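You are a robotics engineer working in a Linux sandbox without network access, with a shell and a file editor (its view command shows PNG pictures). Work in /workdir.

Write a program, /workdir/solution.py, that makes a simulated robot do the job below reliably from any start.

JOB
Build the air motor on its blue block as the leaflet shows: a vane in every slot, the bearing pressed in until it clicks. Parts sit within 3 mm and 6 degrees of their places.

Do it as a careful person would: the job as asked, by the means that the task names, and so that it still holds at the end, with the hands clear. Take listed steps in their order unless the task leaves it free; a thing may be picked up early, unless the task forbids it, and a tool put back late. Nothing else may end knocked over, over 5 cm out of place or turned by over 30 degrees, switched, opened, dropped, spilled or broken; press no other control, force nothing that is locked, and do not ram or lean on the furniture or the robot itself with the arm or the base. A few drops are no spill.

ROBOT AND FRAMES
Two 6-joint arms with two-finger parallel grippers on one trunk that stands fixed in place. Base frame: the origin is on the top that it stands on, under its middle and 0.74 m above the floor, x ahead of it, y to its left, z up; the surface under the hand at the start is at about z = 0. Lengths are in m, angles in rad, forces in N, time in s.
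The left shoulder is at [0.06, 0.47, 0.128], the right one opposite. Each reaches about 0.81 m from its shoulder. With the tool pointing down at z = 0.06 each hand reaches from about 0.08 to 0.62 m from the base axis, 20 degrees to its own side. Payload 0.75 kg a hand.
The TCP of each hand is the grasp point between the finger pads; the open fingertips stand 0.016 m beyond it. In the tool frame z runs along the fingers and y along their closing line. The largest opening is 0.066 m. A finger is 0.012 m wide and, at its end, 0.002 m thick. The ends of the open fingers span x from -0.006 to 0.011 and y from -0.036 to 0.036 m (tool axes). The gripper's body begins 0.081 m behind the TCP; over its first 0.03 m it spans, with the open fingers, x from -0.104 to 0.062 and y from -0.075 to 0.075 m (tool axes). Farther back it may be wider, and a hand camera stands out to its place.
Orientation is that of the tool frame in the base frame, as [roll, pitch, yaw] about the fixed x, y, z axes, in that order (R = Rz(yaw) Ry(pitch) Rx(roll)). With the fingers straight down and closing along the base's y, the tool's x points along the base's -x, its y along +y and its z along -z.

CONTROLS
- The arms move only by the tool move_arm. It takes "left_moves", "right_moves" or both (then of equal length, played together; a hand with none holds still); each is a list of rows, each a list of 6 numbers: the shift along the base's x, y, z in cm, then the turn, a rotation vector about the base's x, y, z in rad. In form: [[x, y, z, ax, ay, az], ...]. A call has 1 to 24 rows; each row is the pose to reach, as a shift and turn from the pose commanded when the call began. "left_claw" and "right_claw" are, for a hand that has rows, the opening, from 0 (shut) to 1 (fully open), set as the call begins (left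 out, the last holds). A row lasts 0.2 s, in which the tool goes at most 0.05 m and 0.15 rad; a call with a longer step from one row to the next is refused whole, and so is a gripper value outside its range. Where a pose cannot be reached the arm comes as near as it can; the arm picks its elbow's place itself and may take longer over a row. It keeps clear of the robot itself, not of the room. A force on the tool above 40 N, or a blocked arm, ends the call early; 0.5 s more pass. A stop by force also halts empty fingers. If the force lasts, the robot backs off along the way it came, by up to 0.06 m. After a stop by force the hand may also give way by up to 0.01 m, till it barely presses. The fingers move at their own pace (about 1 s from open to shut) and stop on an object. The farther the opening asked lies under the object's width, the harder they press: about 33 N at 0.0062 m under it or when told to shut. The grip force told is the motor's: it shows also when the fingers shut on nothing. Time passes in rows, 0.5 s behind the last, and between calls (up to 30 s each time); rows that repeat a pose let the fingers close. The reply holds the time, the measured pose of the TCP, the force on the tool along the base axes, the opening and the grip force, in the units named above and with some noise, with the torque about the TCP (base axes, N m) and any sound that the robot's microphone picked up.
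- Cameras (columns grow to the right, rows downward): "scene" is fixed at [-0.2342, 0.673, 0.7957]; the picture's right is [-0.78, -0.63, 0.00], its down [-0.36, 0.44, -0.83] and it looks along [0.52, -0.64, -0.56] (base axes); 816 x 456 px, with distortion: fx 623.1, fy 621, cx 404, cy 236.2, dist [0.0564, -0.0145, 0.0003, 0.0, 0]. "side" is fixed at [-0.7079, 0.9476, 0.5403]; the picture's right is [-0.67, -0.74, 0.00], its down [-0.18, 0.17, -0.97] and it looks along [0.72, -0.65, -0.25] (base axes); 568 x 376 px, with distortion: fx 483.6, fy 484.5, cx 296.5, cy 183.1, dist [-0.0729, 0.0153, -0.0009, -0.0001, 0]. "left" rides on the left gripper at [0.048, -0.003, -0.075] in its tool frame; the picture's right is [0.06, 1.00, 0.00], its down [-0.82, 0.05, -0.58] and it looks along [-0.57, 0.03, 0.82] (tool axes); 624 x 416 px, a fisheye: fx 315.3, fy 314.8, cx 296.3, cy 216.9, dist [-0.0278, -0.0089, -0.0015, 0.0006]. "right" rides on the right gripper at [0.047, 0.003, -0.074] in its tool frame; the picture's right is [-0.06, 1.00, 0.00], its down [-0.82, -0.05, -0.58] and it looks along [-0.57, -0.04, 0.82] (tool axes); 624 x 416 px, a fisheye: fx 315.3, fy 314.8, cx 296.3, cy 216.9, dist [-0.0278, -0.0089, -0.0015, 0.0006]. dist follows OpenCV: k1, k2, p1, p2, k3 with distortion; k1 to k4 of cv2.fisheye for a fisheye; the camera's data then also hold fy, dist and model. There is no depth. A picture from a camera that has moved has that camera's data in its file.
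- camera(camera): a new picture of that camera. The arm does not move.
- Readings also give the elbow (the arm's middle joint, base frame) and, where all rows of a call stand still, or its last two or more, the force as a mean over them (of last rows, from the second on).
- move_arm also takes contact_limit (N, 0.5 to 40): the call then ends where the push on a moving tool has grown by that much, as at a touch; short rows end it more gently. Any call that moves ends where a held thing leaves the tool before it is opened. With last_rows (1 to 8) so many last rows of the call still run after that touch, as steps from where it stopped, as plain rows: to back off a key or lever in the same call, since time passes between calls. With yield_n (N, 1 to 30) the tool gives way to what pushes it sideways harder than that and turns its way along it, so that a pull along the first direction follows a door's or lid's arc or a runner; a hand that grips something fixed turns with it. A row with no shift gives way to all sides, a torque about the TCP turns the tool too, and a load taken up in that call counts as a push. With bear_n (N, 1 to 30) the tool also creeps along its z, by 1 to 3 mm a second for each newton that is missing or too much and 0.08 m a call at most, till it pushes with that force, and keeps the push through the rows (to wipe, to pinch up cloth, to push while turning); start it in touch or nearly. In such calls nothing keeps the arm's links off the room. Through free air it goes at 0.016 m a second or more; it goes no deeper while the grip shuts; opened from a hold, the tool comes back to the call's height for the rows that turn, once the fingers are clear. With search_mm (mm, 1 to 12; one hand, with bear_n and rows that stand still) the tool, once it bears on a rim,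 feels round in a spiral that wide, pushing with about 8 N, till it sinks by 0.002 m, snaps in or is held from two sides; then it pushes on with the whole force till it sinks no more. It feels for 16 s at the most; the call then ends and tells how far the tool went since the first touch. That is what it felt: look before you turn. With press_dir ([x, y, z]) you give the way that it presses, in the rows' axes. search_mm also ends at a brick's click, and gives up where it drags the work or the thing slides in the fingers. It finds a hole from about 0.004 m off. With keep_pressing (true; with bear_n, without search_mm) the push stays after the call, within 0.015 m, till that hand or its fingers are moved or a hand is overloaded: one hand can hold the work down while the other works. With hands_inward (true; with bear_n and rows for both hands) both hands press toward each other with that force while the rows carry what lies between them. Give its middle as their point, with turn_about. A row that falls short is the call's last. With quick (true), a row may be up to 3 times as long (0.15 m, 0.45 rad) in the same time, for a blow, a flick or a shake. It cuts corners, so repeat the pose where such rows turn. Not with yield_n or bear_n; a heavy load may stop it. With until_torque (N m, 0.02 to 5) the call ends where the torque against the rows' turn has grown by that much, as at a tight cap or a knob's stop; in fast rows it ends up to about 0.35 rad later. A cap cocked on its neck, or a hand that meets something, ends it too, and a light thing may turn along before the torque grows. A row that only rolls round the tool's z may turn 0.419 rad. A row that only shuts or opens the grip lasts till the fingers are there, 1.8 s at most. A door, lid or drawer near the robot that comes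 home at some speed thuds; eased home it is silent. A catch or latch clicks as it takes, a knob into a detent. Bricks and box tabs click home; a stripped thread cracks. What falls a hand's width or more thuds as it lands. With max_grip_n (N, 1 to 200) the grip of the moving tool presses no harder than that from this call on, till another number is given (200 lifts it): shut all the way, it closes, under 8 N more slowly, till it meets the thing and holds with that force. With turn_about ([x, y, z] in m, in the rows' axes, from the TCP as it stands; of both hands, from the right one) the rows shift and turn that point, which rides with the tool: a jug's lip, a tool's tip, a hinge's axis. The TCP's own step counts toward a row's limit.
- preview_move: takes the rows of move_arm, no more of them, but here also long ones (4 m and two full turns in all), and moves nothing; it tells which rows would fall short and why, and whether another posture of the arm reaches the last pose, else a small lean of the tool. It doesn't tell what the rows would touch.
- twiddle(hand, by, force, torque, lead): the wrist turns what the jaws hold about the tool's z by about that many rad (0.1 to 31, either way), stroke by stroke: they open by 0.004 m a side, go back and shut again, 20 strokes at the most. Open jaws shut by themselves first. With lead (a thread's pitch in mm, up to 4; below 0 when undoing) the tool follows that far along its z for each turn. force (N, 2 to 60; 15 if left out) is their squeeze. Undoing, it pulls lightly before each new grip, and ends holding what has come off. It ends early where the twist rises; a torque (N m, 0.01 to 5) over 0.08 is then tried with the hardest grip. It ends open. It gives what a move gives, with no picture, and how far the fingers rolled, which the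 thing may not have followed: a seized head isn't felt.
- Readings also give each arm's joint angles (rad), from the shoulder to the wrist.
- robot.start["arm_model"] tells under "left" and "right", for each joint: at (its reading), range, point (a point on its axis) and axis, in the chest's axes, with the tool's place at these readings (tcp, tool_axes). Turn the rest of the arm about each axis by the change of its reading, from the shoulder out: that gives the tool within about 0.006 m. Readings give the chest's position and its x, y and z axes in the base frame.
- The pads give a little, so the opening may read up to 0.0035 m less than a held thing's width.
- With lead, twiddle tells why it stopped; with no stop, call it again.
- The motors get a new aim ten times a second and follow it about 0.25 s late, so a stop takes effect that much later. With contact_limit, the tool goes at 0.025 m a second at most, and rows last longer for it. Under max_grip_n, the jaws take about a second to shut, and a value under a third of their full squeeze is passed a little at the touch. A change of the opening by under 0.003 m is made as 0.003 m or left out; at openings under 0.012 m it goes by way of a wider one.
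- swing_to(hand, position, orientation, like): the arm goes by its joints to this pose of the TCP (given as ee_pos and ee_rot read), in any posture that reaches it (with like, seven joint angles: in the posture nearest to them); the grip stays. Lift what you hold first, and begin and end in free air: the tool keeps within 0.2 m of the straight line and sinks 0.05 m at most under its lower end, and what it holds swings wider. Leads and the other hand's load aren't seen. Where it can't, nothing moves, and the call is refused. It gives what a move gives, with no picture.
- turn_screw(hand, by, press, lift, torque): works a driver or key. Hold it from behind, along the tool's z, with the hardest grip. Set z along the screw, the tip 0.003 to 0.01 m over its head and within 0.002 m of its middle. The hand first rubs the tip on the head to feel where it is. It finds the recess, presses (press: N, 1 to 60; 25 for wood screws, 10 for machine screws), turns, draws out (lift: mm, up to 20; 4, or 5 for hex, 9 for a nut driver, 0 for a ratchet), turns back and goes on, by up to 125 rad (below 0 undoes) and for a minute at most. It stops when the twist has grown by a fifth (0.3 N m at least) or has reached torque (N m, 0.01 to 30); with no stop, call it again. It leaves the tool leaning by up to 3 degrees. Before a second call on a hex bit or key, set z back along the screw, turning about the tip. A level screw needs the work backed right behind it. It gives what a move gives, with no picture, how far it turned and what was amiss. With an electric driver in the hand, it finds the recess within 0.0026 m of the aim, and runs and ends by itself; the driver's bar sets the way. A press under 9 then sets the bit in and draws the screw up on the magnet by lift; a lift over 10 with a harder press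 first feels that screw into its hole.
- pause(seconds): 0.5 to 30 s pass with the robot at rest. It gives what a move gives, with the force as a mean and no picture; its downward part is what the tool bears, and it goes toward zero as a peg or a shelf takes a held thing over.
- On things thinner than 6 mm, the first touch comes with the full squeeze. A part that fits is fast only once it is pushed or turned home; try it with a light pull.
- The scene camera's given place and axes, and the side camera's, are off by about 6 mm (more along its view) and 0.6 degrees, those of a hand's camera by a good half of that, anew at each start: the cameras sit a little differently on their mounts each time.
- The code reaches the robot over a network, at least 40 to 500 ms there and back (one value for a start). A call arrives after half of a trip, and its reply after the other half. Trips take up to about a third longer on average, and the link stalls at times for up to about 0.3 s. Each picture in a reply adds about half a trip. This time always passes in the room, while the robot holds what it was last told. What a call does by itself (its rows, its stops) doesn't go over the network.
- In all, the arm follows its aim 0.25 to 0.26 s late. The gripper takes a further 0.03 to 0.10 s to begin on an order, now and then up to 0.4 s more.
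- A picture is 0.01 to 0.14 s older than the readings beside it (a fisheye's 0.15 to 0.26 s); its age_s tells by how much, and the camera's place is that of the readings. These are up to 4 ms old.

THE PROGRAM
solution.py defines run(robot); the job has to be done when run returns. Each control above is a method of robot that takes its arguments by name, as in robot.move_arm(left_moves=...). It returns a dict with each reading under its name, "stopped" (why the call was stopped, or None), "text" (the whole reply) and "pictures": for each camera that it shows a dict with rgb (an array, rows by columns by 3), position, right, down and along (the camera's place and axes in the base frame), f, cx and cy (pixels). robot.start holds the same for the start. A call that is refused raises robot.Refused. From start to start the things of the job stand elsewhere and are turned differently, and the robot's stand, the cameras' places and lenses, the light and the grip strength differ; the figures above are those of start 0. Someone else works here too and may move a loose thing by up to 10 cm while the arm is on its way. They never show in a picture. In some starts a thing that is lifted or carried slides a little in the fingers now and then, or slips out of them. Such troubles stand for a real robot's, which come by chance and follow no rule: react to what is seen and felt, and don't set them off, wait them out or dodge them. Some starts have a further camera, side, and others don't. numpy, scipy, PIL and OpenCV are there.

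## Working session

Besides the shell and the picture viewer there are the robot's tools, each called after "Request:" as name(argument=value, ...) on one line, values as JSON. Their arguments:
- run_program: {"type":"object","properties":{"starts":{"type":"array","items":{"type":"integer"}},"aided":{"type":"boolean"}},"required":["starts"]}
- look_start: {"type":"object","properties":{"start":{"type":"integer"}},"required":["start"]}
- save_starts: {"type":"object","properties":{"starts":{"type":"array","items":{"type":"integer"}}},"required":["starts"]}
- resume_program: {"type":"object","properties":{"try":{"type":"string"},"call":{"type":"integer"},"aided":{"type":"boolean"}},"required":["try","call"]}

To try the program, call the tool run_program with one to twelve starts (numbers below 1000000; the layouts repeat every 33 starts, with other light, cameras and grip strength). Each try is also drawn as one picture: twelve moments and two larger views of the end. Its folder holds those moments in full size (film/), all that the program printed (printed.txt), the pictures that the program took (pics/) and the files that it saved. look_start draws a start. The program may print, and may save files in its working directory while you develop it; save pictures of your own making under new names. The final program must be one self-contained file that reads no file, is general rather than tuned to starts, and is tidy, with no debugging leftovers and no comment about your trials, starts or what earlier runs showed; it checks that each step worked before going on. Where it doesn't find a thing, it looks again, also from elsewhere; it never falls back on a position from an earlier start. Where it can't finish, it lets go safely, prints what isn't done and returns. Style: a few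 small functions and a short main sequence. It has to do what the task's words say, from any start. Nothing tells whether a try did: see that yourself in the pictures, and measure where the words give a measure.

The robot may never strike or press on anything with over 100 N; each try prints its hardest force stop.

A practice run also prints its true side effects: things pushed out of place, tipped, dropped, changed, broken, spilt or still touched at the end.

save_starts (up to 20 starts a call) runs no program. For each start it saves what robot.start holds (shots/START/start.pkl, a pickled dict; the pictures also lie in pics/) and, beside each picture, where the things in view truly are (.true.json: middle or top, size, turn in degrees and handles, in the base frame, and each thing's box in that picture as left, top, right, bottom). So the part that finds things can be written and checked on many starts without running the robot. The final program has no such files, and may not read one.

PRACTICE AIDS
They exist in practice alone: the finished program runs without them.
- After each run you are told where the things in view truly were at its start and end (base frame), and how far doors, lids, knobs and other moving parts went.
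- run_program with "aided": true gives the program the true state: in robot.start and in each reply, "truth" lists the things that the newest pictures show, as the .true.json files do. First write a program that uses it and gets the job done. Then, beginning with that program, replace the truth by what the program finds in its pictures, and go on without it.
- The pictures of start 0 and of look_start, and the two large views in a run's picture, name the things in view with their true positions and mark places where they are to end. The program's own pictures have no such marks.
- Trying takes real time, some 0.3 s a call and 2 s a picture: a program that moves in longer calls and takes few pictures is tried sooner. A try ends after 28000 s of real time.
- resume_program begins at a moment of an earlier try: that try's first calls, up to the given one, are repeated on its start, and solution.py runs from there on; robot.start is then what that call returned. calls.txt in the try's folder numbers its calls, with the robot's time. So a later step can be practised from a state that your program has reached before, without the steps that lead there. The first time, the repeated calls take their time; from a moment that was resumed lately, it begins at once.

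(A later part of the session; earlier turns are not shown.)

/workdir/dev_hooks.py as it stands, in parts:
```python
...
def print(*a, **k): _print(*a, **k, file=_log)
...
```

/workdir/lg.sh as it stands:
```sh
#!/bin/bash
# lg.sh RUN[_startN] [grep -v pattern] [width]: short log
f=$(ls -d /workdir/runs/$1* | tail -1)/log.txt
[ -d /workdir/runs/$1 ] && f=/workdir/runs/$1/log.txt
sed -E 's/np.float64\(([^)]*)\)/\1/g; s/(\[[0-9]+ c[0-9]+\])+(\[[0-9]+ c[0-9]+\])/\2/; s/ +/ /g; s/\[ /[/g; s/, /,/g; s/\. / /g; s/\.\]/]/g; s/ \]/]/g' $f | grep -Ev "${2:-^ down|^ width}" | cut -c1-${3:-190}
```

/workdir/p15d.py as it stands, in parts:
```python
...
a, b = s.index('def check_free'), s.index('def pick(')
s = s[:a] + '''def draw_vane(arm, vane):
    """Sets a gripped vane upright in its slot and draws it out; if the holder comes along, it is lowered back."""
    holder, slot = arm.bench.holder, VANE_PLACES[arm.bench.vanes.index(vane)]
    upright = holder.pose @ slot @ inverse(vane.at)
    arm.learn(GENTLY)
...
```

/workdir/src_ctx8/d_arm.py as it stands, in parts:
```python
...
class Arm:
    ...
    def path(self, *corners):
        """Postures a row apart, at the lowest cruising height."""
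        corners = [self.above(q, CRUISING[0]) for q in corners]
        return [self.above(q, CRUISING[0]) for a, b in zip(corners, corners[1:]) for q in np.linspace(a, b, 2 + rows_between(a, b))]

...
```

Request:
run_program(starts=[263,264,265,266,267,268,269,270,271,272,273,274])

```text
start 263: the program ran to its end; ended at 1392 s after 642 calls; force stops 0; side effects: none; picture: runs/083_start263/film.png
truly, at the start (base frame, m): motor bench block middle [0.373, -0.225, 0.017], turned 8.0 degrees; motor cylinder middle [0.411, -0.1, 0.023], turned 23.0 degrees; dowel pin middle [0.387, 0.162, 0.039], turned -94.0 degrees; motor rotor middle [0.192, 0.019, 0.042], turned -164.0 degrees; rotor vane middle [0.087, -0.19, 0.028], turned 32.0 degrees; rotor vane middle [0.106, -0.221, 0.028], turned 32.0 degrees; rotor vane middle [0.125, -0.251, 0.028], turned 32.0 degrees; rotor vane middle [0.144, -0.282, 0.028], turned 32.0 degrees; rotor vane middle [0.163, -0.313, 0.028], turned 32.0 degrees; rotor vane middle [0.182, -0.343, 0.028], turned 32.0 degrees; front end plate middle [0.322, 0.051, 0.006], turned -53.0 degrees; ball bearing middle [0.278, -0.122, 0.004], turned -43.0 degrees; rotor holder middle [0.39, 0.2, 0.01], turned -94.0 degrees; vane holder middle [0.134, -0.267, 0.009], turned -58.0 degrees; fuse stand middle [0.275, 0.79, 0.007], turned 0.0 degrees
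truly, at the end (base frame, m): motor bench block middle [0.373, -0.225, 0.017], turned 8.0 degrees; motor cylinder middle [0.373, -0.225, 0.053], turned 9.0 degrees; dowel pin middle [0.37, -0.201, 0.048], turned 160.0 degrees; motor rotor middle [0.373, -0.225, 0.061], turned -172.0 degrees; rotor vane middle [0.368, -0.239, 0.052], turned 69.0 degrees; rotor vane middle [0.358, -0.227, 0.052], turned 9.0 degrees; rotor vane middle [0.365, -0.214, 0.052], turned -52.0 degrees; rotor vane middle [0.382, -0.236, 0.052], turned 128.0 degrees; rotor vane middle [0.387, -0.223, 0.052], turned -172.0 degrees; rotor vane middle [0.379, -0.212, 0.052], turned -112.0 degrees; front end plate middle [0.374, -0.225, 0.081], turned 8.0 degrees; ball bearing middle [0.374, -0.225, 0.085], turned -94.0 degrees; vane holder middle [0.138, -0.264, 0.009], turned -59.0 degrees

start 264: the program ran to its end; ended at 996 s after 607 calls; force stops 0; side effects: none; picture: runs/083_start264/film.png
truly, at the start (base frame, m): motor bench block middle [0.304, -0.149, 0.017], turned 176.0 degrees; motor cylinder middle [0.36, -0.007, 0.023], turned 37.0 degrees; dowel pin middle [0.164, 0.082, 0.039], turned -120.0 degrees; motor rotor middle [0.117, -0.018, 0.042], turned -88.0 degrees; rotor vane middle [0.266, -0.291, 0.028], turned 23.0 degrees; rotor vane middle [0.279, -0.324, 0.028], turned 23.0 degrees; rotor vane middle [0.293, -0.357, 0.028], turned 23.0 degrees; rotor vane middle [0.307, -0.391, 0.028], turned 23.0 degrees; rotor vane middle [0.321, -0.424, 0.028], turned 23.0 degrees; rotor vane middle [0.335, -0.457, 0.028], turned 23.0 degrees; front end plate middle [0.127, -0.32, 0.006], turned 47.0 degrees; ball bearing middle [0.512, -0.399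, 0.004], turned 157.0 degrees; vane holder middle [0.3, -0.374, 0.009], turned -67.0 degrees; fuse stand middle [0.275, 0.74, 0.007], turned 0.0 degrees
truly, at the end (base frame, m): motor bench block middle [0.304, -0.149, 0.017], turned 176.0 degrees; motor cylinder middle [0.304, -0.149, 0.053], turned 177.0 degrees; dowel pin middle [0.303, -0.174, 0.048], turned -127.0 degrees; motor rotor middle [0.304, -0.149, 0.061], turned -122.0 degrees; rotor vane middle [0.296, -0.161, 0.052], turned 57.0 degrees; rotor vane middle [0.29, -0.148, 0.052], turned -2.0 degrees; rotor vane middle [0.31, -0.162, 0.052], turned 116.0 degrees; rotor vane middle [0.318, -0.149, 0.052], turned 177.0 degrees; rotor vane middle [0.297, -0.136, 0.052], turned -61.0 degrees; rotor vane middle [0.311, -0.137, 0.052], turned 57.0 degrees; front end plate middle [0.304, -0.149, 0.081], turned 178.0 degrees; ball bearing middle [0.304, -0.149, 0.085], turned -148.0 degrees; vane holder middle [0.305, -0.38, 0.009], turned -68.0 degrees

start 265: the program ran to its end; ended at 1146 s after 625 calls; force stops 0; side effects: none; picture: runs/083_start265/film.png
truly, at the start (base frame, m): motor bench block middle [0.155, 0.015, 0.017], turned -52.0 degrees; motor cylinder middle [0.305, -0.106, 0.023], turned -164.0 degrees; dowel pin middle [0.285, 0.052, 0.039], turned -96.0 degrees; motor rotor middle [0.203, 0.165, 0.02], turned -98.0 degrees; rotor vane middle [0.313, -0.281, 0.028], turned -11.0 degrees; rotor vane middle [0.306, -0.317, 0.028], turned -11.0 degrees; rotor vane middle [0.299, -0.352, 0.028], turned -11.0 degrees; rotor vane middle [0.293, -0.387, 0.028], turned -11.0 degrees; rotor vane middle [0.286, -0.423, 0.028], turned -11.0 degrees;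 rotor vane middle [0.28, -0.458, 0.028], turned -11.0 degrees; front end plate middle [0.4, -0.215, 0.006], turned -116.0 degrees; ball bearing middle [0.167, -0.269, 0.004], turned 124.0 degrees; vane holder middle [0.296, -0.37, 0.009], turned -101.0 degrees; fuse stand middle [0.275, 0.79, 0.007], turned 0.0 degrees
truly, at the end (base frame, m): motor bench block middle [0.155, 0.015, 0.017], turned -52.0 degrees; motor cylinder middle [0.155, 0.015, 0.053], turned -52.0 degrees; dowel pin middle [0.174, 0.03, 0.048], turned -172.0 degrees; motor rotor middle [0.155, 0.015, 0.061], turned -53.0 degrees; rotor vane middle [0.16, 0.028, 0.052], turned 67.0 degrees; rotor vane middle [0.146, 0.026, 0.052], turned -53.0 degrees; rotor vane middle [0.169, 0.017, 0.052], turned -174.0 degrees; rotor vane middle [0.14, 0.013, 0.052], turned 7.0 degrees; rotor vane middle [0.163, 0.004, 0.052], turned 126.0 degrees; rotor vane middle [0.149, 0.001, 0.052], turned 68.0 degrees; front end plate middle [0.155, 0.015, 0.081], turned -52.0 degrees; ball bearing middle [0.155, 0.015, 0.085], turned 133.0 degrees; vane holder middle [0.296, -0.371, 0.009], turned -100.0 degrees

start 266: the program ran to its end; ended at 1324 s after 635 calls; force stops 0; side effects: none; picture: runs/083_start266/film.png
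truly, at the start (base frame, m): motor bench block middle [0.391, -0.175, 0.017], turned -9.0 degrees; motor cylinder middle [0.167, 0.115, 0.023], turned -35.0 degrees; dowel pin middle [0.294, 0.171, 0.039], turned -76.0 degrees; motor rotor middle [0.203, 0.005, 0.042], turned -158.0 degrees; rotor vane middle [0.196, -0.077, 0.028], turned 21.0 degrees; rotor vane middle [0.209, -0.111, 0.028], turned 21.0 degrees; rotor vane middle [0.221, -0.144, 0.028], turned 21.0 degrees; rotor vane middle [0.234, -0.178, 0.028], turned 21.0 degrees; rotor vane middle [0.247, -0.211, 0.028], turned 21.0 degrees; rotor vane middle [0.26, -0.245, 0.028], turned 21.0 degrees; front end plate middle [0.329, -0.348, 0.006], turned 44.0 degrees; ball bearing middle [0.393, 0.038, 0.004], turned -54.0 degrees; rotor holder middle [0.285, 0.208, 0.01], turned -76.0 degrees; vane holder middle [0.228, -0.161, 0.009], turned -69.0 degrees
truly, at the end (base frame, m): motor bench block middle [0.391, -0.175, 0.017], turned -9.0 degrees; motor cylinder middle [0.391, -0.175, 0.053], turned -9.0 degrees; dowel pin middle [0.395, -0.151, 0.048], turned 172.0 degrees; motor rotor middle [0.391, -0.175, 0.061], turned 174.0 degrees; rotor vane middle [0.382, -0.187, 0.052], turned 53.0 degrees; rotor vane middle [0.385, -0.161, 0.052], turned -68.0 degrees; front end plate middle [0.391, -0.175, 0.081], turned -10.0 degrees; ball bearing middle [0.391, -0.175, 0.085], turned -93.0 degrees

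start 267: the program ran to its end; ended at 1127 s after 586 calls; force stops 0; side effects: none; picture: runs/083_start267/film.png
truly, at the start (base frame, m): motor bench block middle [0.208, 0.001, 0.017], turned 85.0 degrees; motor cylinder middle [0.087, 0.166, 0.023], turned 28.0 degrees; dowel pin middle [0.21, 0.256, 0.039], turned -103.0 degrees; motor rotor middle [0.326, 0.108, 0.042], turned -131.0 degrees; rotor vane middle [0.052, -0.161, 0.028], turned 31.0 degrees; rotor vane middle [0.071, -0.192, 0.028], turned 31.0 degrees; rotor vane middle [0.089, -0.222, 0.028], turned 31.0 degrees; rotor vane middle [0.108, -0.253, 0.028], turned 31.0 degrees; rotor vane middle [0.126, -0.284, 0.028], turned 31.0 degrees; rotor vane middle [0.145, -0.315, 0.028], turned 31.0 degrees; front end plate middle [0.248, -0.207, 0.006], turned 157.0 degrees; ball bearing middle [0.283, -0.099, 0.004], turned 35.0 degrees; rotor holder middle [0.219, 0.293, 0.01], turned -103.0 degrees; air motor leaflet middle [0.491, -0.061, 0.133], turned -88.0 degrees; vane holder middle [0.099, -0.238, 0.009], turned -59.0 degrees
truly, at the end (base frame, m): motor bench block middle [0.208, 0.001, 0.017], turned 85.0 degrees; motor cylinder middle [0.207, 0.0, 0.053], turned 83.0 degrees; dowel pin middle [0.183, 0.004, 0.048], turned -77.0 degrees; motor rotor middle [0.208, 0.001, 0.061], turned -155.0 degrees; rotor vane middle [0.206, -0.013, 0.052], turned 83.0 degrees; rotor vane middle [0.194, -0.006, 0.052], turned 25.0 degrees; rotor vane middle [0.219, -0.007, 0.052], turned 145.0 degrees; rotor vane middle [0.195, 0.01, 0.052], turned -35.0 degrees; rotor vane middle [0.209, 0.016, 0.052], turned 86.0 degrees; rotor vane middle [0.22, 0.007, 0.052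], turned 25.0 degrees; front end plate middle [0.208, 0.001, 0.081], turned 84.0 degrees; ball bearing middle [0.208, 0.001, 0.085], turned 31.0 degrees; rotor holder middle [0.22, 0.293, 0.01], turned -102.0 degrees

start 268: the program ran to its end; ended at 1178 s after 680 calls; force stops 0; side effects: none; picture: runs/083_start268/film.png
truly, at the start (base frame, m): motor bench block middle [0.16, -0.153, 0.017], turned 112.0 degrees; motor cylinder middle [0.16, 0.153, 0.023], turned 180.0 degrees; dowel pin middle [0.07, 0.217, 0.039], turned -56.0 degrees; motor rotor middle [0.085, 0.098, 0.042], turned -174.0 degrees; rotor vane middle [0.044, -0.094, 0.028], turned -1.0 degrees; rotor vane middle [0.043, -0.13, 0.028], turned -1.0 degrees; rotor vane middle [0.043, -0.166, 0.028], turned -1.0 degrees; rotor vane middle [0.042, -0.202, 0.028], turned -1.0 degrees; rotor vane middle [0.041, -0.238, 0.028], turned -1.0 degrees; rotor vane middle [0.041, -0.274, 0.028], turned -1.0 degrees; front end plate middle [-0.115, -0.004, 0.006], turned -42.0 degrees; ball bearing middle [0.21, 0.01, 0.004], turned -135.0 degrees; rod handle leaflet middle [0.706, 0.32, 0.113], turned 90.0 degrees; air motor leaflet middle [0.358, -0.049, 0.133], turned -88.0 degrees
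truly, at the end (base frame, m): motor bench block middle [0.16, -0.153, 0.017], turned 112.0 degrees; motor cylinder middle [0.16, -0.153, 0.053], turned 112.0 degrees; dowel pin middle [0.137, -0.162, 0.048], turned 54.0 degrees; motor rotor middle [0.16, -0.153, 0.061], turned 171.0 degrees; rotor vane middle [0.155, -0.14, 0.052], turned 111.0 degrees; rotor vane middle [0.146, -0.151, 0.052], turned 171.0 degrees; rotor vane middle [0.174, -0.156, 0.052], turned -10.0 degrees; rotor vane middle [0.165, -0.166, 0.052], turned -69.0 degrees; rotor vane middle [0.151, -0.164, 0.052], turned 51.0 degrees; front end plate middle [0.16, -0.153, 0.081], turned 112.0 degrees; ball bearing middle [0.16, -0.153, 0.085], turned -142.0 degrees

start 269: the program ran to its end; ended at 1169 s after 655 calls; force stops 0; side effects: none; picture: runs/083_start269/film.png
truly, at the start (base frame, m): motor bench block middle [0.303, 0.003, 0.017], turned 131.0 degrees; motor cylinder middle [0.11, -0.109, 0.023], turned 115.0 degrees; dowel pin middle [0.262, 0.154, 0.039], turned -120.0 degrees; motor rotor middle [0.156, -0.025, 0.042], turned -142.0 degrees; rotor vane middle [0.205, -0.273, 0.028], turned 28.0 degrees; rotor vane middle [0.222, -0.305, 0.028], turned 28.0 degrees; rotor vane middle [0.239, -0.337, 0.028], turned 28.0 degrees; rotor vane middle [0.255, -0.369, 0.028], turned 28.0 degrees; rotor vane middle [0.272, -0.401, 0.028], turned 28.0 degrees; rotor vane middle [0.289, -0.433, 0.028], turned 28.0 degrees; front end plate middle [0.205, -0.139, 0.006], turned -142.0 degrees; ball bearing middle [0.302, -0.19, 0.004], turned 67.0 degrees; vane holder middle [0.247, -0.353, 0.009], turned -62.0 degrees; air motor leaflet middle [0.521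, -0.123, 0.133], turned -92.0 degrees; rotor holder middle [0.281, 0.187, 0.01], turned -120.0 degrees
truly, at the end (base frame, m): motor bench block middle [0.303, 0.003, 0.017], turned 131.0 degrees; motor cylinder middle [0.303, 0.004, 0.053], turned 132.0 degrees; dowel pin middle [0.285, -0.013, 0.048], turned -80.0 degrees; motor rotor middle [0.304, 0.003, 0.061], turned 14.0 degrees; rotor vane middle [0.308, 0.02, 0.052], turned -104.0 degrees; rotor vane middle [0.322, 0.008, 0.052], turned -163.0 degrees; rotor vane middle [0.292, 0.015, 0.052], turned -44.0 degrees; rotor vane middle [0.299, -0.011, 0.052], turned -104.0 degrees; rotor vane middle [0.288, 0.0, 0.052], turned -165.0 degrees; rotor vane middle [0.314, -0.008, 0.052], turned -46.0 degrees; front end plate middle [0.304, 0.004, 0.081], turned 132.0 degrees; ball bearing middle [0.304, 0.004, 0.085], turned 82.0 degrees; vane holder middle [0.252, -0.355, 0.009], turned -63.0 degrees; fuse stand middle [0.225, 0.79, 0.007], turned 0.0 degrees

start 270: the program ran to its end; ended at 1391 s after 690 calls; force stops 0; side effects: none; picture: runs/083_start270/film.png
truly, at the start (base frame, m): motor bench block middle [0.136, -0.108, 0.017], turned 164.0 degrees; motor cylinder middle [0.232, 0.04, 0.023], turned -34.0 degrees; dowel pin middle [0.201, 0.16, 0.039], turned -126.0 degrees; motor rotor middle [0.307, 0.167, 0.02], turned 58.0 degrees; rotor vane middle [0.297, -0.277, 0.028], turned 15.0 degrees; rotor vane middle [0.306, -0.312, 0.028], turned 15.0 degrees; rotor vane middle [0.315, -0.347, 0.028], turned 15.0 degrees; rotor vane middle [0.325, -0.381, 0.028], turned 15.0 degrees; rotor vane middle [0.334, -0.416, 0.028], turned 15.0 degrees; rotor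 vane middle [0.343, -0.451, 0.028], turned 15.0 degrees; front end plate middle [0.403, -0.121, 0.006], turned 126.0 degrees; ball bearing middle [0.429, -0.379, 0.004], turned -16.0 degrees; vane holder middle [0.32, -0.364, 0.009], turned -75.0 degrees; air motor leaflet middle [0.586, -0.137, 0.133], turned -93.0 degrees; rotor holder middle [0.223, 0.191, 0.01], turned -126.0 degrees; fuse stand middle [0.275, 0.79, 0.007], turned 0.0 degrees
truly, at the end (base frame, m): motor bench block middle [0.136, -0.108, 0.017], turned 164.0 degrees; motor cylinder middle [0.136, -0.108, 0.053], turned 163.0 degrees; dowel pin middle [0.129, -0.131, 0.048], turned -137.0 degrees; motor rotor middle [0.136, -0.108, 0.061], turned 43.0 degrees; rotor vane middle [0.139, -0.121, 0.052], turned 101.0 degrees; rotor vane middle [0.125, -0.118, 0.052], turned 41.0 degrees; rotor vane middle [0.151, -0.112, 0.052], turned 161.0 degrees; rotor vane middle [0.122, -0.104, 0.052], turned -19.0 degrees; rotor vane middle [0.146, -0.098, 0.052], turned -139.0 degrees; rotor vane middle [0.133, -0.094, 0.052], turned -79.0 degrees; front end plate middle [0.136, -0.107, 0.081], turned 164.0 degrees; ball bearing middle [0.136, -0.107, 0.085], turned 89.0 degrees; vane holder middle [0.322, -0.37, 0.009], turned -76.0 degrees; fuse stand middle [0.275, 0.79, 0.007], turned 0.0 degrees

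start 271: the program ran to its end; ended at 1141 s after 647 calls; force stops 0; side effects: none; picture: runs/083_start271/film.png
truly, at the start (base frame, m): motor bench block middle [0.382, -0.178, 0.017], turned 57.0 degrees; motor cylinder middle [0.178, 0.049, 0.023], turned -100.0 degrees; dowel pin middle [0.267, 0.173, 0.039], turned -81.0 degrees; motor rotor middle [0.193, -0.074, 0.042], turned 34.0 degrees; rotor vane middle [0.158, -0.187, 0.028], turned -1.0 degrees; rotor vane middle [0.157, -0.223, 0.028], turned -1.0 degrees; rotor vane middle [0.157, -0.259, 0.028], turned -1.0 degrees; rotor vane middle [0.156, -0.295, 0.028], turned -1.0 degrees; rotor vane middle [0.155, -0.331, 0.028], turned -1.0 degrees; rotor vane middle [0.155, -0.367, 0.028], turned -1.0 degrees; front end plate middle [0.401, -0.385, 0.006], turned -40.0 degrees; ball bearing middle [0.318, -0.466, 0.004], turned -165.0 degrees; vane holder middle [0.156, -0.277, 0.009], turned -91.0 degrees; rotor holder middle [0.261, 0.21, 0.01], turned -81.0 degrees; fuse stand middle [0.275, 0.79, 0.007], turned 0.0 degrees
truly, at the end (base frame, m): motor bench block middle [0.382, -0.178, 0.017], turned 57.0 degrees; motor cylinder middle [0.382, -0.178, 0.053], turned 55.0 degrees; dowel pin middle [0.362, -0.164, 0.049], turned 178.0 degrees; motor rotor middle [0.382, -0.178, 0.061], turned -1.0 degrees; rotor vane middle [0.389, -0.166, 0.052], turned 59.0 degrees; rotor vane middle [0.396, -0.178, 0.052], turned 179.0 degrees; rotor vane middle [0.375, -0.165, 0.052], turned -61.0 degrees; rotor vane middle [0.389, -0.19, 0.052], turned 118.0 degrees; rotor vane middle [0.368, -0.177, 0.052], turned -2.0 degrees; rotor vane middle [0.375, -0.19, 0.052],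 turned -122.0 degrees; front end plate middle [0.382, -0.177, 0.081], turned 56.0 degrees; ball bearing middle [0.382, -0.177, 0.085], turned -141.0 degrees; fuse stand middle [0.275, 0.79, 0.007], turned 0.0 degrees; vane holder middle [0.188, -0.259, 0.009], turned -86.0 degrees

start 272: the program ran to its end; ended at 1218 s after 632 calls; force stops 0; side effects: none; picture: runs/083_start272/film.png
truly, at the start (base frame, m): motor bench block middle [0.298, -0.091, 0.017], turned 156.0 degrees; motor cylinder middle [0.116, -0.002, 0.023], turned 46.0 degrees; dowel pin middle [0.308, 0.137, 0.039], turned -78.0 degrees; motor rotor middle [0.354, 0.043, 0.042], turned 88.0 degrees; rotor vane middle [0.289, -0.224, 0.028], turned -8.0 degrees; rotor vane middle [0.285, -0.26, 0.028], turned -8.0 degrees; rotor vane middle [0.28, -0.296, 0.028], turned -8.0 degrees; rotor vane middle [0.275, -0.331, 0.028], turned -8.0 degrees; rotor vane middle [0.27, -0.367, 0.028], turned -8.0 degrees; rotor vane middle [0.265, -0.402, 0.028], turned -8.0 degrees; front end plate middle [0.182, -0.315, 0.006], turned -176.0 degrees; ball bearing middle [0.368, -0.267, 0.004], turned -42.0 degrees; rotor holder middle [0.3, 0.174, 0.01], turned -78.0 degrees; air motor leaflet middle [0.543, -0.029, 0.133], turned -90.0 degrees; vane holder middle [0.277, -0.313, 0.009], turned -98.0 degrees
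truly, at the end (base frame, m): motor bench block middle [0.298, -0.091, 0.017], turned 156.0 degrees; motor cylinder middle [0.298, -0.091, 0.053], turned 154.0 degrees; dowel pin middle [0.288, -0.113, 0.048], turned -59.0 degrees; motor rotor middle [0.298, -0.091, 0.061], turned 96.0 degrees; rotor vane middle [0.309, -0.083, 0.052], turned -145.0 degrees; rotor vane middle [0.296, -0.076, 0.052], turned -84.0 degrees; rotor vane middle [0.285, -0.085, 0.052], turned -24.0 degrees; rotor vane middle [0.311, -0.097, 0.052], turned 156.0 degrees; rotor vane middle [0.299, -0.105, 0.052], turned 96.0 degrees; rotor vane middle [0.286, -0.099, 0.052], turned 37.0 degrees; front end plate middle [0.298, -0.091, 0.081], turned 155.0 degrees; ball bearing middle [0.298, -0.091, 0.085], turned -35.0 degrees; fuse stand middle [0.225, 0.74, 0.007], turned 0.0 degrees; vane holder middle [0.278, -0.316, 0.009], turned -98.0 degrees

start 273: the program ran to its end; ended at 1181 s after 707 calls; force stops 1, the hardest at 40 N; side effects: none; picture: runs/083_start273/film.png
truly, at the start (base frame, m): motor bench block middle [0.354, -0.122, 0.017], turned 73.0 degrees; motor cylinder middle [0.115, 0.097, 0.023], turned -130.0 degrees; dowel pin middle [0.313, 0.188, 0.039], turned -102.0 degrees; motor rotor middle [0.135, 0.231, 0.042], turned -101.0 degrees; rotor vane middle [0.358, -0.266, 0.028], turned 12.0 degrees; rotor vane middle [0.366, -0.301, 0.028], turned 12.0 degrees; rotor vane middle [0.373, -0.336, 0.028], turned 12.0 degrees; rotor vane middle [0.381, -0.371, 0.028], turned 12.0 degrees; rotor vane middle [0.389, -0.407, 0.028], turned 12.0 degrees; rotor vane middle [0.397, -0.442, 0.028], turned 12.0 degrees; front end plate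 middle [0.106, -0.069, 0.006], turned 140.0 degrees; ball bearing middle [0.275, -0.523, 0.004], turned 156.0 degrees; vane holder middle [0.377, -0.354, 0.009], turned -78.0 degrees; rotor holder middle [0.321, 0.225, 0.01], turned -102.0 degrees; air motor leaflet middle [0.556, -0.107, 0.133], turned -88.0 degrees
truly, at the end (base frame, m): motor bench block middle [0.354, -0.122, 0.017], turned 73.0 degrees; motor cylinder middle [0.354, -0.122, 0.053], turned 75.0 degrees; dowel pin middle [0.33, -0.116, 0.048], turned -49.0 degrees; motor rotor middle [0.354, -0.122, 0.061], turned -165.0 degrees; rotor vane middle [0.349, -0.137, 0.052], turned 74.0 degrees; rotor vane middle [0.34, -0.126, 0.052], turned 15.0 degrees; rotor vane middle [0.343, -0.113, 0.052], turned -45.0 degrees; rotor vane middle [0.364, -0.133, 0.052], turned 135.0 degrees; rotor vane middle [0.367, -0.119, 0.052], turned -167.0 degrees; rotor vane middle [0.358, -0.108, 0.052], turned -105.0 degrees; front end plate middle [0.353, -0.122, 0.081], turned 75.0 degrees; ball bearing middle [0.353, -0.122, 0.085], turned -126.0 degrees; vane holder middle [0.379, -0.363, 0.009], turned -79.0 degrees

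start 274: the program ran to its end; ended at 1198 s after 684 calls; force stops 0; side effects: none; picture: runs/083_start274/film.png
truly, at the start (base frame, m): motor bench block middle [0.295, -0.085, 0.017], turned 6.0 degrees; motor cylinder middle [0.17, 0.295, 0.023], turned 91.0 degrees; dowel pin middle [0.274, 0.055, 0.039], turned -107.0 degrees; motor rotor middle [0.381, 0.04, 0.042], turned -132.0 degrees; rotor vane middle [0.154, -0.16, 0.028], turned 6.0 degrees; rotor vane middle [0.158, -0.196, 0.028], turned 6.0 degrees; rotor vane middle [0.161, -0.232, 0.028], turned 6.0 degrees; rotor vane middle [0.165, -0.268, 0.028], turned 6.0 degrees; rotor vane middle [0.168, -0.303, 0.028], turned 6.0 degrees; rotor vane middle [0.172, -0.339, 0.028], turned 6.0 degrees; front end plate middle [0.306, -0.431, 0.006], turned 24.0 degrees; ball bearing middle [0.298, -0.243, 0.004], turned -22.0 degrees; vane holder middle [0.163, -0.25, 0.009], turned -84.0 degrees; air motor leaflet middle [0.55, -0.095, 0.133], turned -84.0 degrees; fuse stand middle [0.225, 0.74, 0.007], turned 0.0 degrees
truly, at the end (base frame, m): motor bench block middle [0.295, -0.085, 0.017], turned 6.0 degrees; motor cylinder middle [0.295, -0.084, 0.053], turned 5.0 degrees; dowel pin middle [0.293, -0.06, 0.048], turned -117.0 degrees; motor rotor middle [0.295, -0.085, 0.061], turned -115.0 degrees; rotor vane middle [0.289, -0.098, 0.052], turned 64.0 degrees; rotor vane middle [0.281, -0.086, 0.052], turned 4.0 degrees; rotor vane middle [0.303, -0.097, 0.052], turned 124.0 degrees; rotor vane middle [0.311, -0.083, 0.052], turned -176.0 degrees; rotor vane middle [0.287, -0.073, 0.052], turned 124.0 degrees; rotor vane middle [0.301, -0.072, 0.052], turned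 -116.0 degrees; front end plate middle [0.295, -0.084, 0.081], turned 4.0 degrees; ball bearing middle [0.295, -0.084, 0.085], turned -16.0 degrees; fuse stand middle [0.225, 0.74, 0.007], turned 0.0 degrees
```

```bash
cd /workdir && for d in runs/083*; do echo "${d#runs/} printed: $(cat $d/printed.txt | wc -c) $(ls $d | tr '\n' ' ')"; done | head -13; tail -8 runs/083_start266/calls.txt | cut -c1-200; ls runs/083_start266/pics | tail -4; ls runs/083_start266/film; grep -il "snap\|click" runs/083*/*.txt | head -3
```

```text
083_start263 printed: 0 calls.txt film film.png pics printed.txt solution.py 
083_start264 printed: 0 calls.txt film film.png pics printed.txt solution.py 
083_start265 printed: 0 calls.txt film film.png pics printed.txt solution.py 
083_start266 printed: 0 calls.txt film film.png pics printed.txt solution.py 
083_start267 printed: 0 calls.txt film film.png pics printed.txt solution.py 
083_start268 printed: 0 calls.txt film film.png pics printed.txt solution.py 
083_start269 printed: 0 calls.txt film film.png pics printed.txt solution.py 
083_start270 printed: 0 calls.txt film film.png pics printed.txt solution.py 
083_start271 printed: 0 calls.txt film film.png pics printed.txt solution.py 
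083_start272 printed: 0 calls.txt film film.png pics printed.txt solution.py 
083_start273 printed: 0 calls.txt film film.png pics printed.txt solution.py 
083_start274 printed: 0 calls.txt film film.png pics printed.txt solution.py 
628 1302.8 s camera
629 1306.0 s move_arm
630 1308.8 s move_arm
631 1311.8 s move_arm
632 1314.3 s move_arm
633 1316.6 s move_arm
634 1318.3 s move_arm
635 1323.4 s move_arm
683_right.json
683_right.png
686_right.json
686_right.png
00_0s.png
01_32s.png
02_88s.png
03_130s.png
04_193s.png
05_317s.png
06_437s.png
07_670s.png
08_783s.png
09_918s.png
10_1138s.png
11_1324s.png
```

View /workdir/runs/083_start266/film.png

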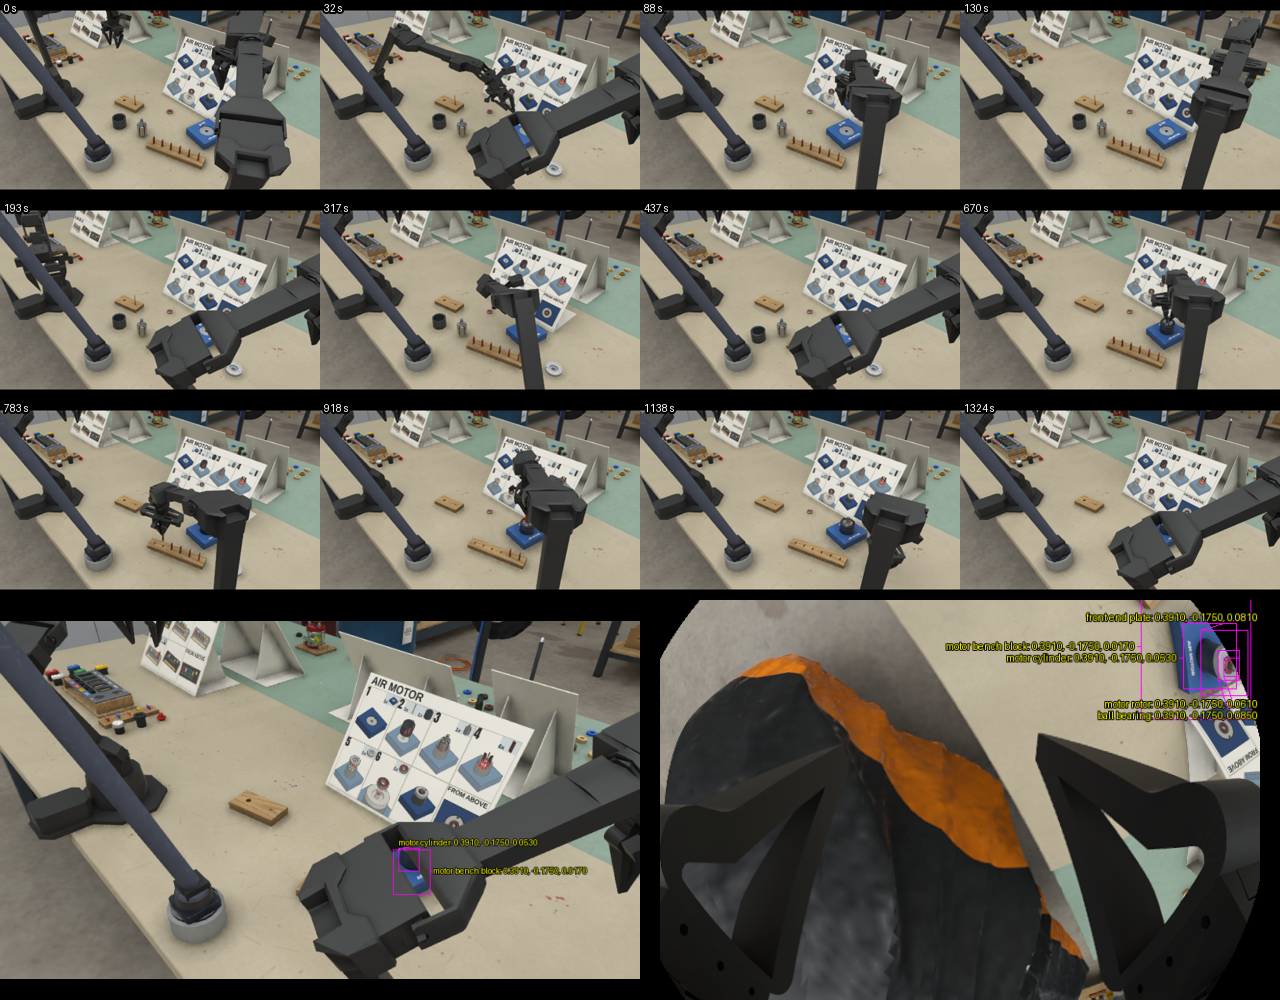

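```bash
cd /workdir && cat > t93.py <<'E'
import glob,os,sys,cv2,numpy as np
ims=[]
for s in sys.argv[2:]:
    fs=sorted(glob.glob(f'runs/{sys.argv[1]}_start{s}/pics/*.png'),key=lambda f:int(os.path.basename(f).split('_')[0]))
    print(s,len(fs))
    row=[]
    for f in fs[-66:-42:4]:
        im=cv2.resize(cv2.imread(f)[:300,110:510],None,fx=.65,fy=.65); cv2.putText(im,s+' '+os.path.basename(f)[:3],(2,15),0,.5,(0,255,255),1); row.append(im)
    ims.append(np.hstack(row))
cv2.imwrite('v/a.png',np.vstack(ims))
E
python t93.py 083 266 268
```

```text
266 257
268 263
```

View /workdir/v/a.png

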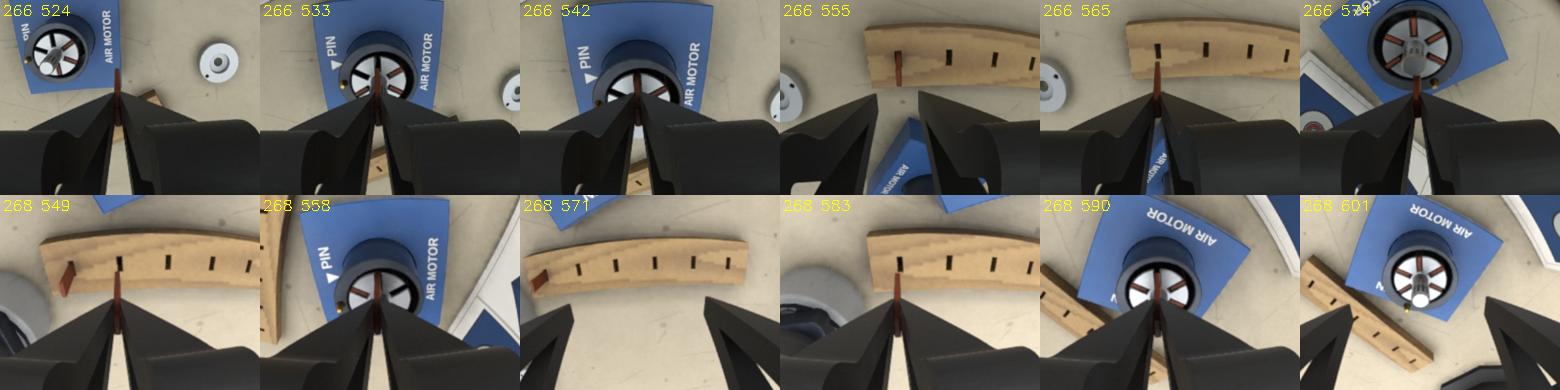

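```bash
cd /workdir && sed -i 's/fs\[-66:-42:4\]/fs[-43:-37]/' t93.py && python t93.py 083 266 268
```

```text
266 257
268 263
```

View /workdir/v/a.png

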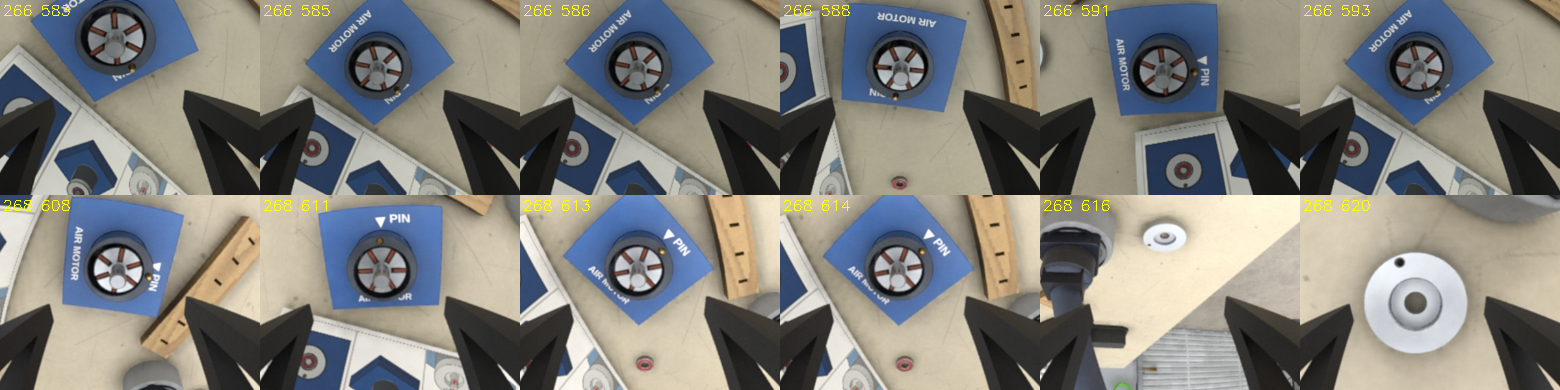

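```bash
cd /workdir; for d in runs/08[012]*; do grep END $d/log.txt | grep -oE "\(52, [0-9.]+" | tail -1 | cut -c6-; done | sort -n | tr '\n' ' '
```

```text
14.9 15.0 15.1 15.1 15.2 15.2 15.3 15.3 15.3 15.3 15.5 15.6 15.7 16.0 16.0 16.1 16.1 16.1 16.1 16.3 16.3 16.3 16.4 16.6 16.8 17.0 17.0 17.0 17.1 17.1 17.1 17.2 17.3 17.5 
```

```bash
cd /workdir && cat > t94.py <<'E'
import glob,os,sys,cv2,numpy as np
fs=sorted(glob.glob(f'runs/{sys.argv[1]}/pics/*.png'),key=lambda f:int(os.path.basename(f).split('_')[0]))
row=[]
for f in eval('fs[%s]'%sys.argv[2]):
    im=cv2.resize(cv2.imread(f)[:240,150:450],None,fx=.62,fy=.62); cv2.putText(im,os.path.basename(f)[:3],(2,15),0,.5,(0,255,255),1); row.append(im)
while len(row)%8: row.append(row[0]*0)
cv2.imwrite('v/a.png',np.vstack([np.hstack(row[k:k+8]) for k in range(0,len(row),8)]))
E
python t94.py 083_start269 -56:-32; for r in 081_start247 081_start248 081_start240 081_start234; do echo $r; ./lg.sh $r xxx 250 | grep -E "ends|turned|STEP check|STEP set_plate|END" | sed -E 's/\[[0-9]+ c[0-9]+\]//g; s/\(5[0-9],([0-9.]+),[0-9]+\)/\1/g; s/turned ([-0-9.]+).*/turned \1/; s/.*END.*(\[[0-9.,]+\]\])/END \1/' | tr '\n' ';' | cut -c1-1300; echo; done
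```

```text
081_start247
 ends [-5.5 -5.5 -5.5 -5.5 15.7 -5.5] 42.0 [16.0]; ends [-5.5 -5.5 -5.5 17.7 15.7 -5.5] 41.0 [16.0,19.2]; turned -1.01; ends [-5.5 -5.5 -5.5 19.3 16.9 14.9] 39.0 [16.0,17.2,19.7]; turned -1.09; ends [15.3 -5.5 -5.5 -5.5 18.5 16.9] 39.0 [15.0,16.6,17.0,18.8]; turned -1.09; ends [15.7 14.1 -5.5 14.9 -5.5 17.3] 36.0 [14.0,15.0,15.8,16.1,17.9]; turned -1.1; ends [16.9 14.1 15.7 14.9 14.5 -5.5] 40.0 [14.9,15.0,15.2,16.1,17.1,17.3];STEP check_vanes; ends [16.9 14.9 16.1 14.9 14.5 15.7] 34.0 [14.9,15.0,15.2,16.1,17.1,17.3]; ends [16.9 14.5 16.1 14.9 14.5 16.1] 31.0 [14.9,15.0,15.2,16.1,17.1,17.3]; ends [16.9 14.9 16.1 15.3 14.5 15.7] 28.0 [14.9,15.0,15.2,16.1,17.1,17.3]; turned -0.11;STEP set_plate;END [15.0,15.0,15.2,16.1,16.1,17.5]];

081_start248
 turned -0.47; ends [14.9 -5.5 -5.5 -5.5 -5.5 -5.5] 36.0 [15.6]; ends [14.9 13.7 -5.5 -5.5 -5.5 -5.5] 36.0 [14.9,15.6]; ends [14.9 15.3 -5.5 -5.5 -5.5 16.1] 35.0 [14.9,15.6,17.3]; ends [14.9 14.1 -5.5 -5.5 -5.5 15.7] 37.0 [13.6,14.9,15.6,17.3]; ends [15.3 14.1 -5.5 12.9 -5.5 16.5] 29.0 [13.6,14.9,15.6,17.3]; ends [15.3 14.1 -5.5 12.9 16.9 15.7] 36.0 [13.6,14.9,15.6,17.3,17.5]; ends [15.3 14.9 14.1 13.7 16.5 16.5] 37.0 [13.6,14.1,14.9,15.6,17.3,17.5];STEP check_vanes; ends [14.9 14.5 14.1 13.3 16.9 16.1] 32.0 [13.6,14.1,14.9,15.6,17.3,17.5]; ends [15.3 15.3 14.1 13.3 16.5 16.5] 34.0 [13.6,14.1,14.9,15.6,17.3,17.5]; ends [14.9 15.3 14.1 13.7 16.9 16.1] 28.0 [13.6,14.1,14.9,15.6,17.3,17.5]; turned -0.08;STEP set_plate;END [13.5,14.3,14.9,14.9,16.3,17.1]];

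081_start240
 ends [-5.5 -5.5 -5.5 -5.5 14.5 -5.5] 37.0 [14.6]; ends [-5.5 -5.5 -5.5 13.7 13.7 -5.5] 36.0 [14.6,15.5]; ends [-5.5 -5.5 14.1 13.3 14.5 -5.5] 34.0 [14.6,14.9,15.5]; ends [-5.5 -5.5 -5.5 14.9 14.5 14.5] 31.0 [14.1,14.6,14.9,15.5]; ends [17.7 -5.5 14.9 -5.5 14.1 14.1] 36.0 [14.1,14.6,14.9,15.5,17.5]; ends [18.5 14.5 12.5 14.5 -5.5 14.5] 35.0 [13.3,14.1,14.6,14.9,15.5,17.5];STEP check_vanes; ends [18.1 14.1 14.5 13.3 14.1 14.1] 39.0 [13.3,14.1,14.6,14.9,15.5,17.5]; ends [17.7 13.3 14.1 13.7 14.1 14.1] 39.0 [13.3,14.1,14.6,14.9,15.5,17.5]; ends [17.3 13.3 14.5 13.7 14.5 14.1] 36.0 [13.3,14.1,14.6,14.9,15.5,17.5]; turned 1.01; turned 1.11; turned 0.08;STEP set_plate;END [14.9,15.1,15.3,15.6,16.2,17.0]];

081_start234
 ends [-5.5 -5.5 -5.5 -5.5 14.5 -5.5] 36.0 [14.0]; ends [-5.5 -5.5 -5.5 14.1 14.1 -5.5] 35.0 [14.0,14.3]; ends [-5.5 -5.5 -5.5 14.5 14.1 14.1] 30.0 [13.6,14.0,14.3]; ends [-5.5 -5.5 13.7 13.7 14.1 -5.5] 30.0 [13.6,14.0,14.3,15.3]; ends [-5.5 16.5 14.5 13.7 13.7 13.3] 37.0 [13.6,14.0,14.8,15.3,17.0]; ends [14.5 16.9 14.1 13.7 13.3 13.7] 35.0 [13.6,14.0,14.3,14.8,15.3,17.0];STEP check_vanes; ends [14.5 16.1 14.5 13.7 13.7 14.1] 31.0 [13.6,14.0,14.3,14.8,15.3,17.0]; ends [14.1 16.5 14.1 13.7 13.3 13.3] 34.0 [13.6,14.0,14.3,14.8,15.3,17.0]; ends [14.1 16.5 14.5 14.1 13.3 13.7] 30.0 [13.6,14.0,14.3,14.8,15.3,17.0];STEP set_plate;END [13.6,14.0,14.3,14.8,15.3,17.0]];
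```

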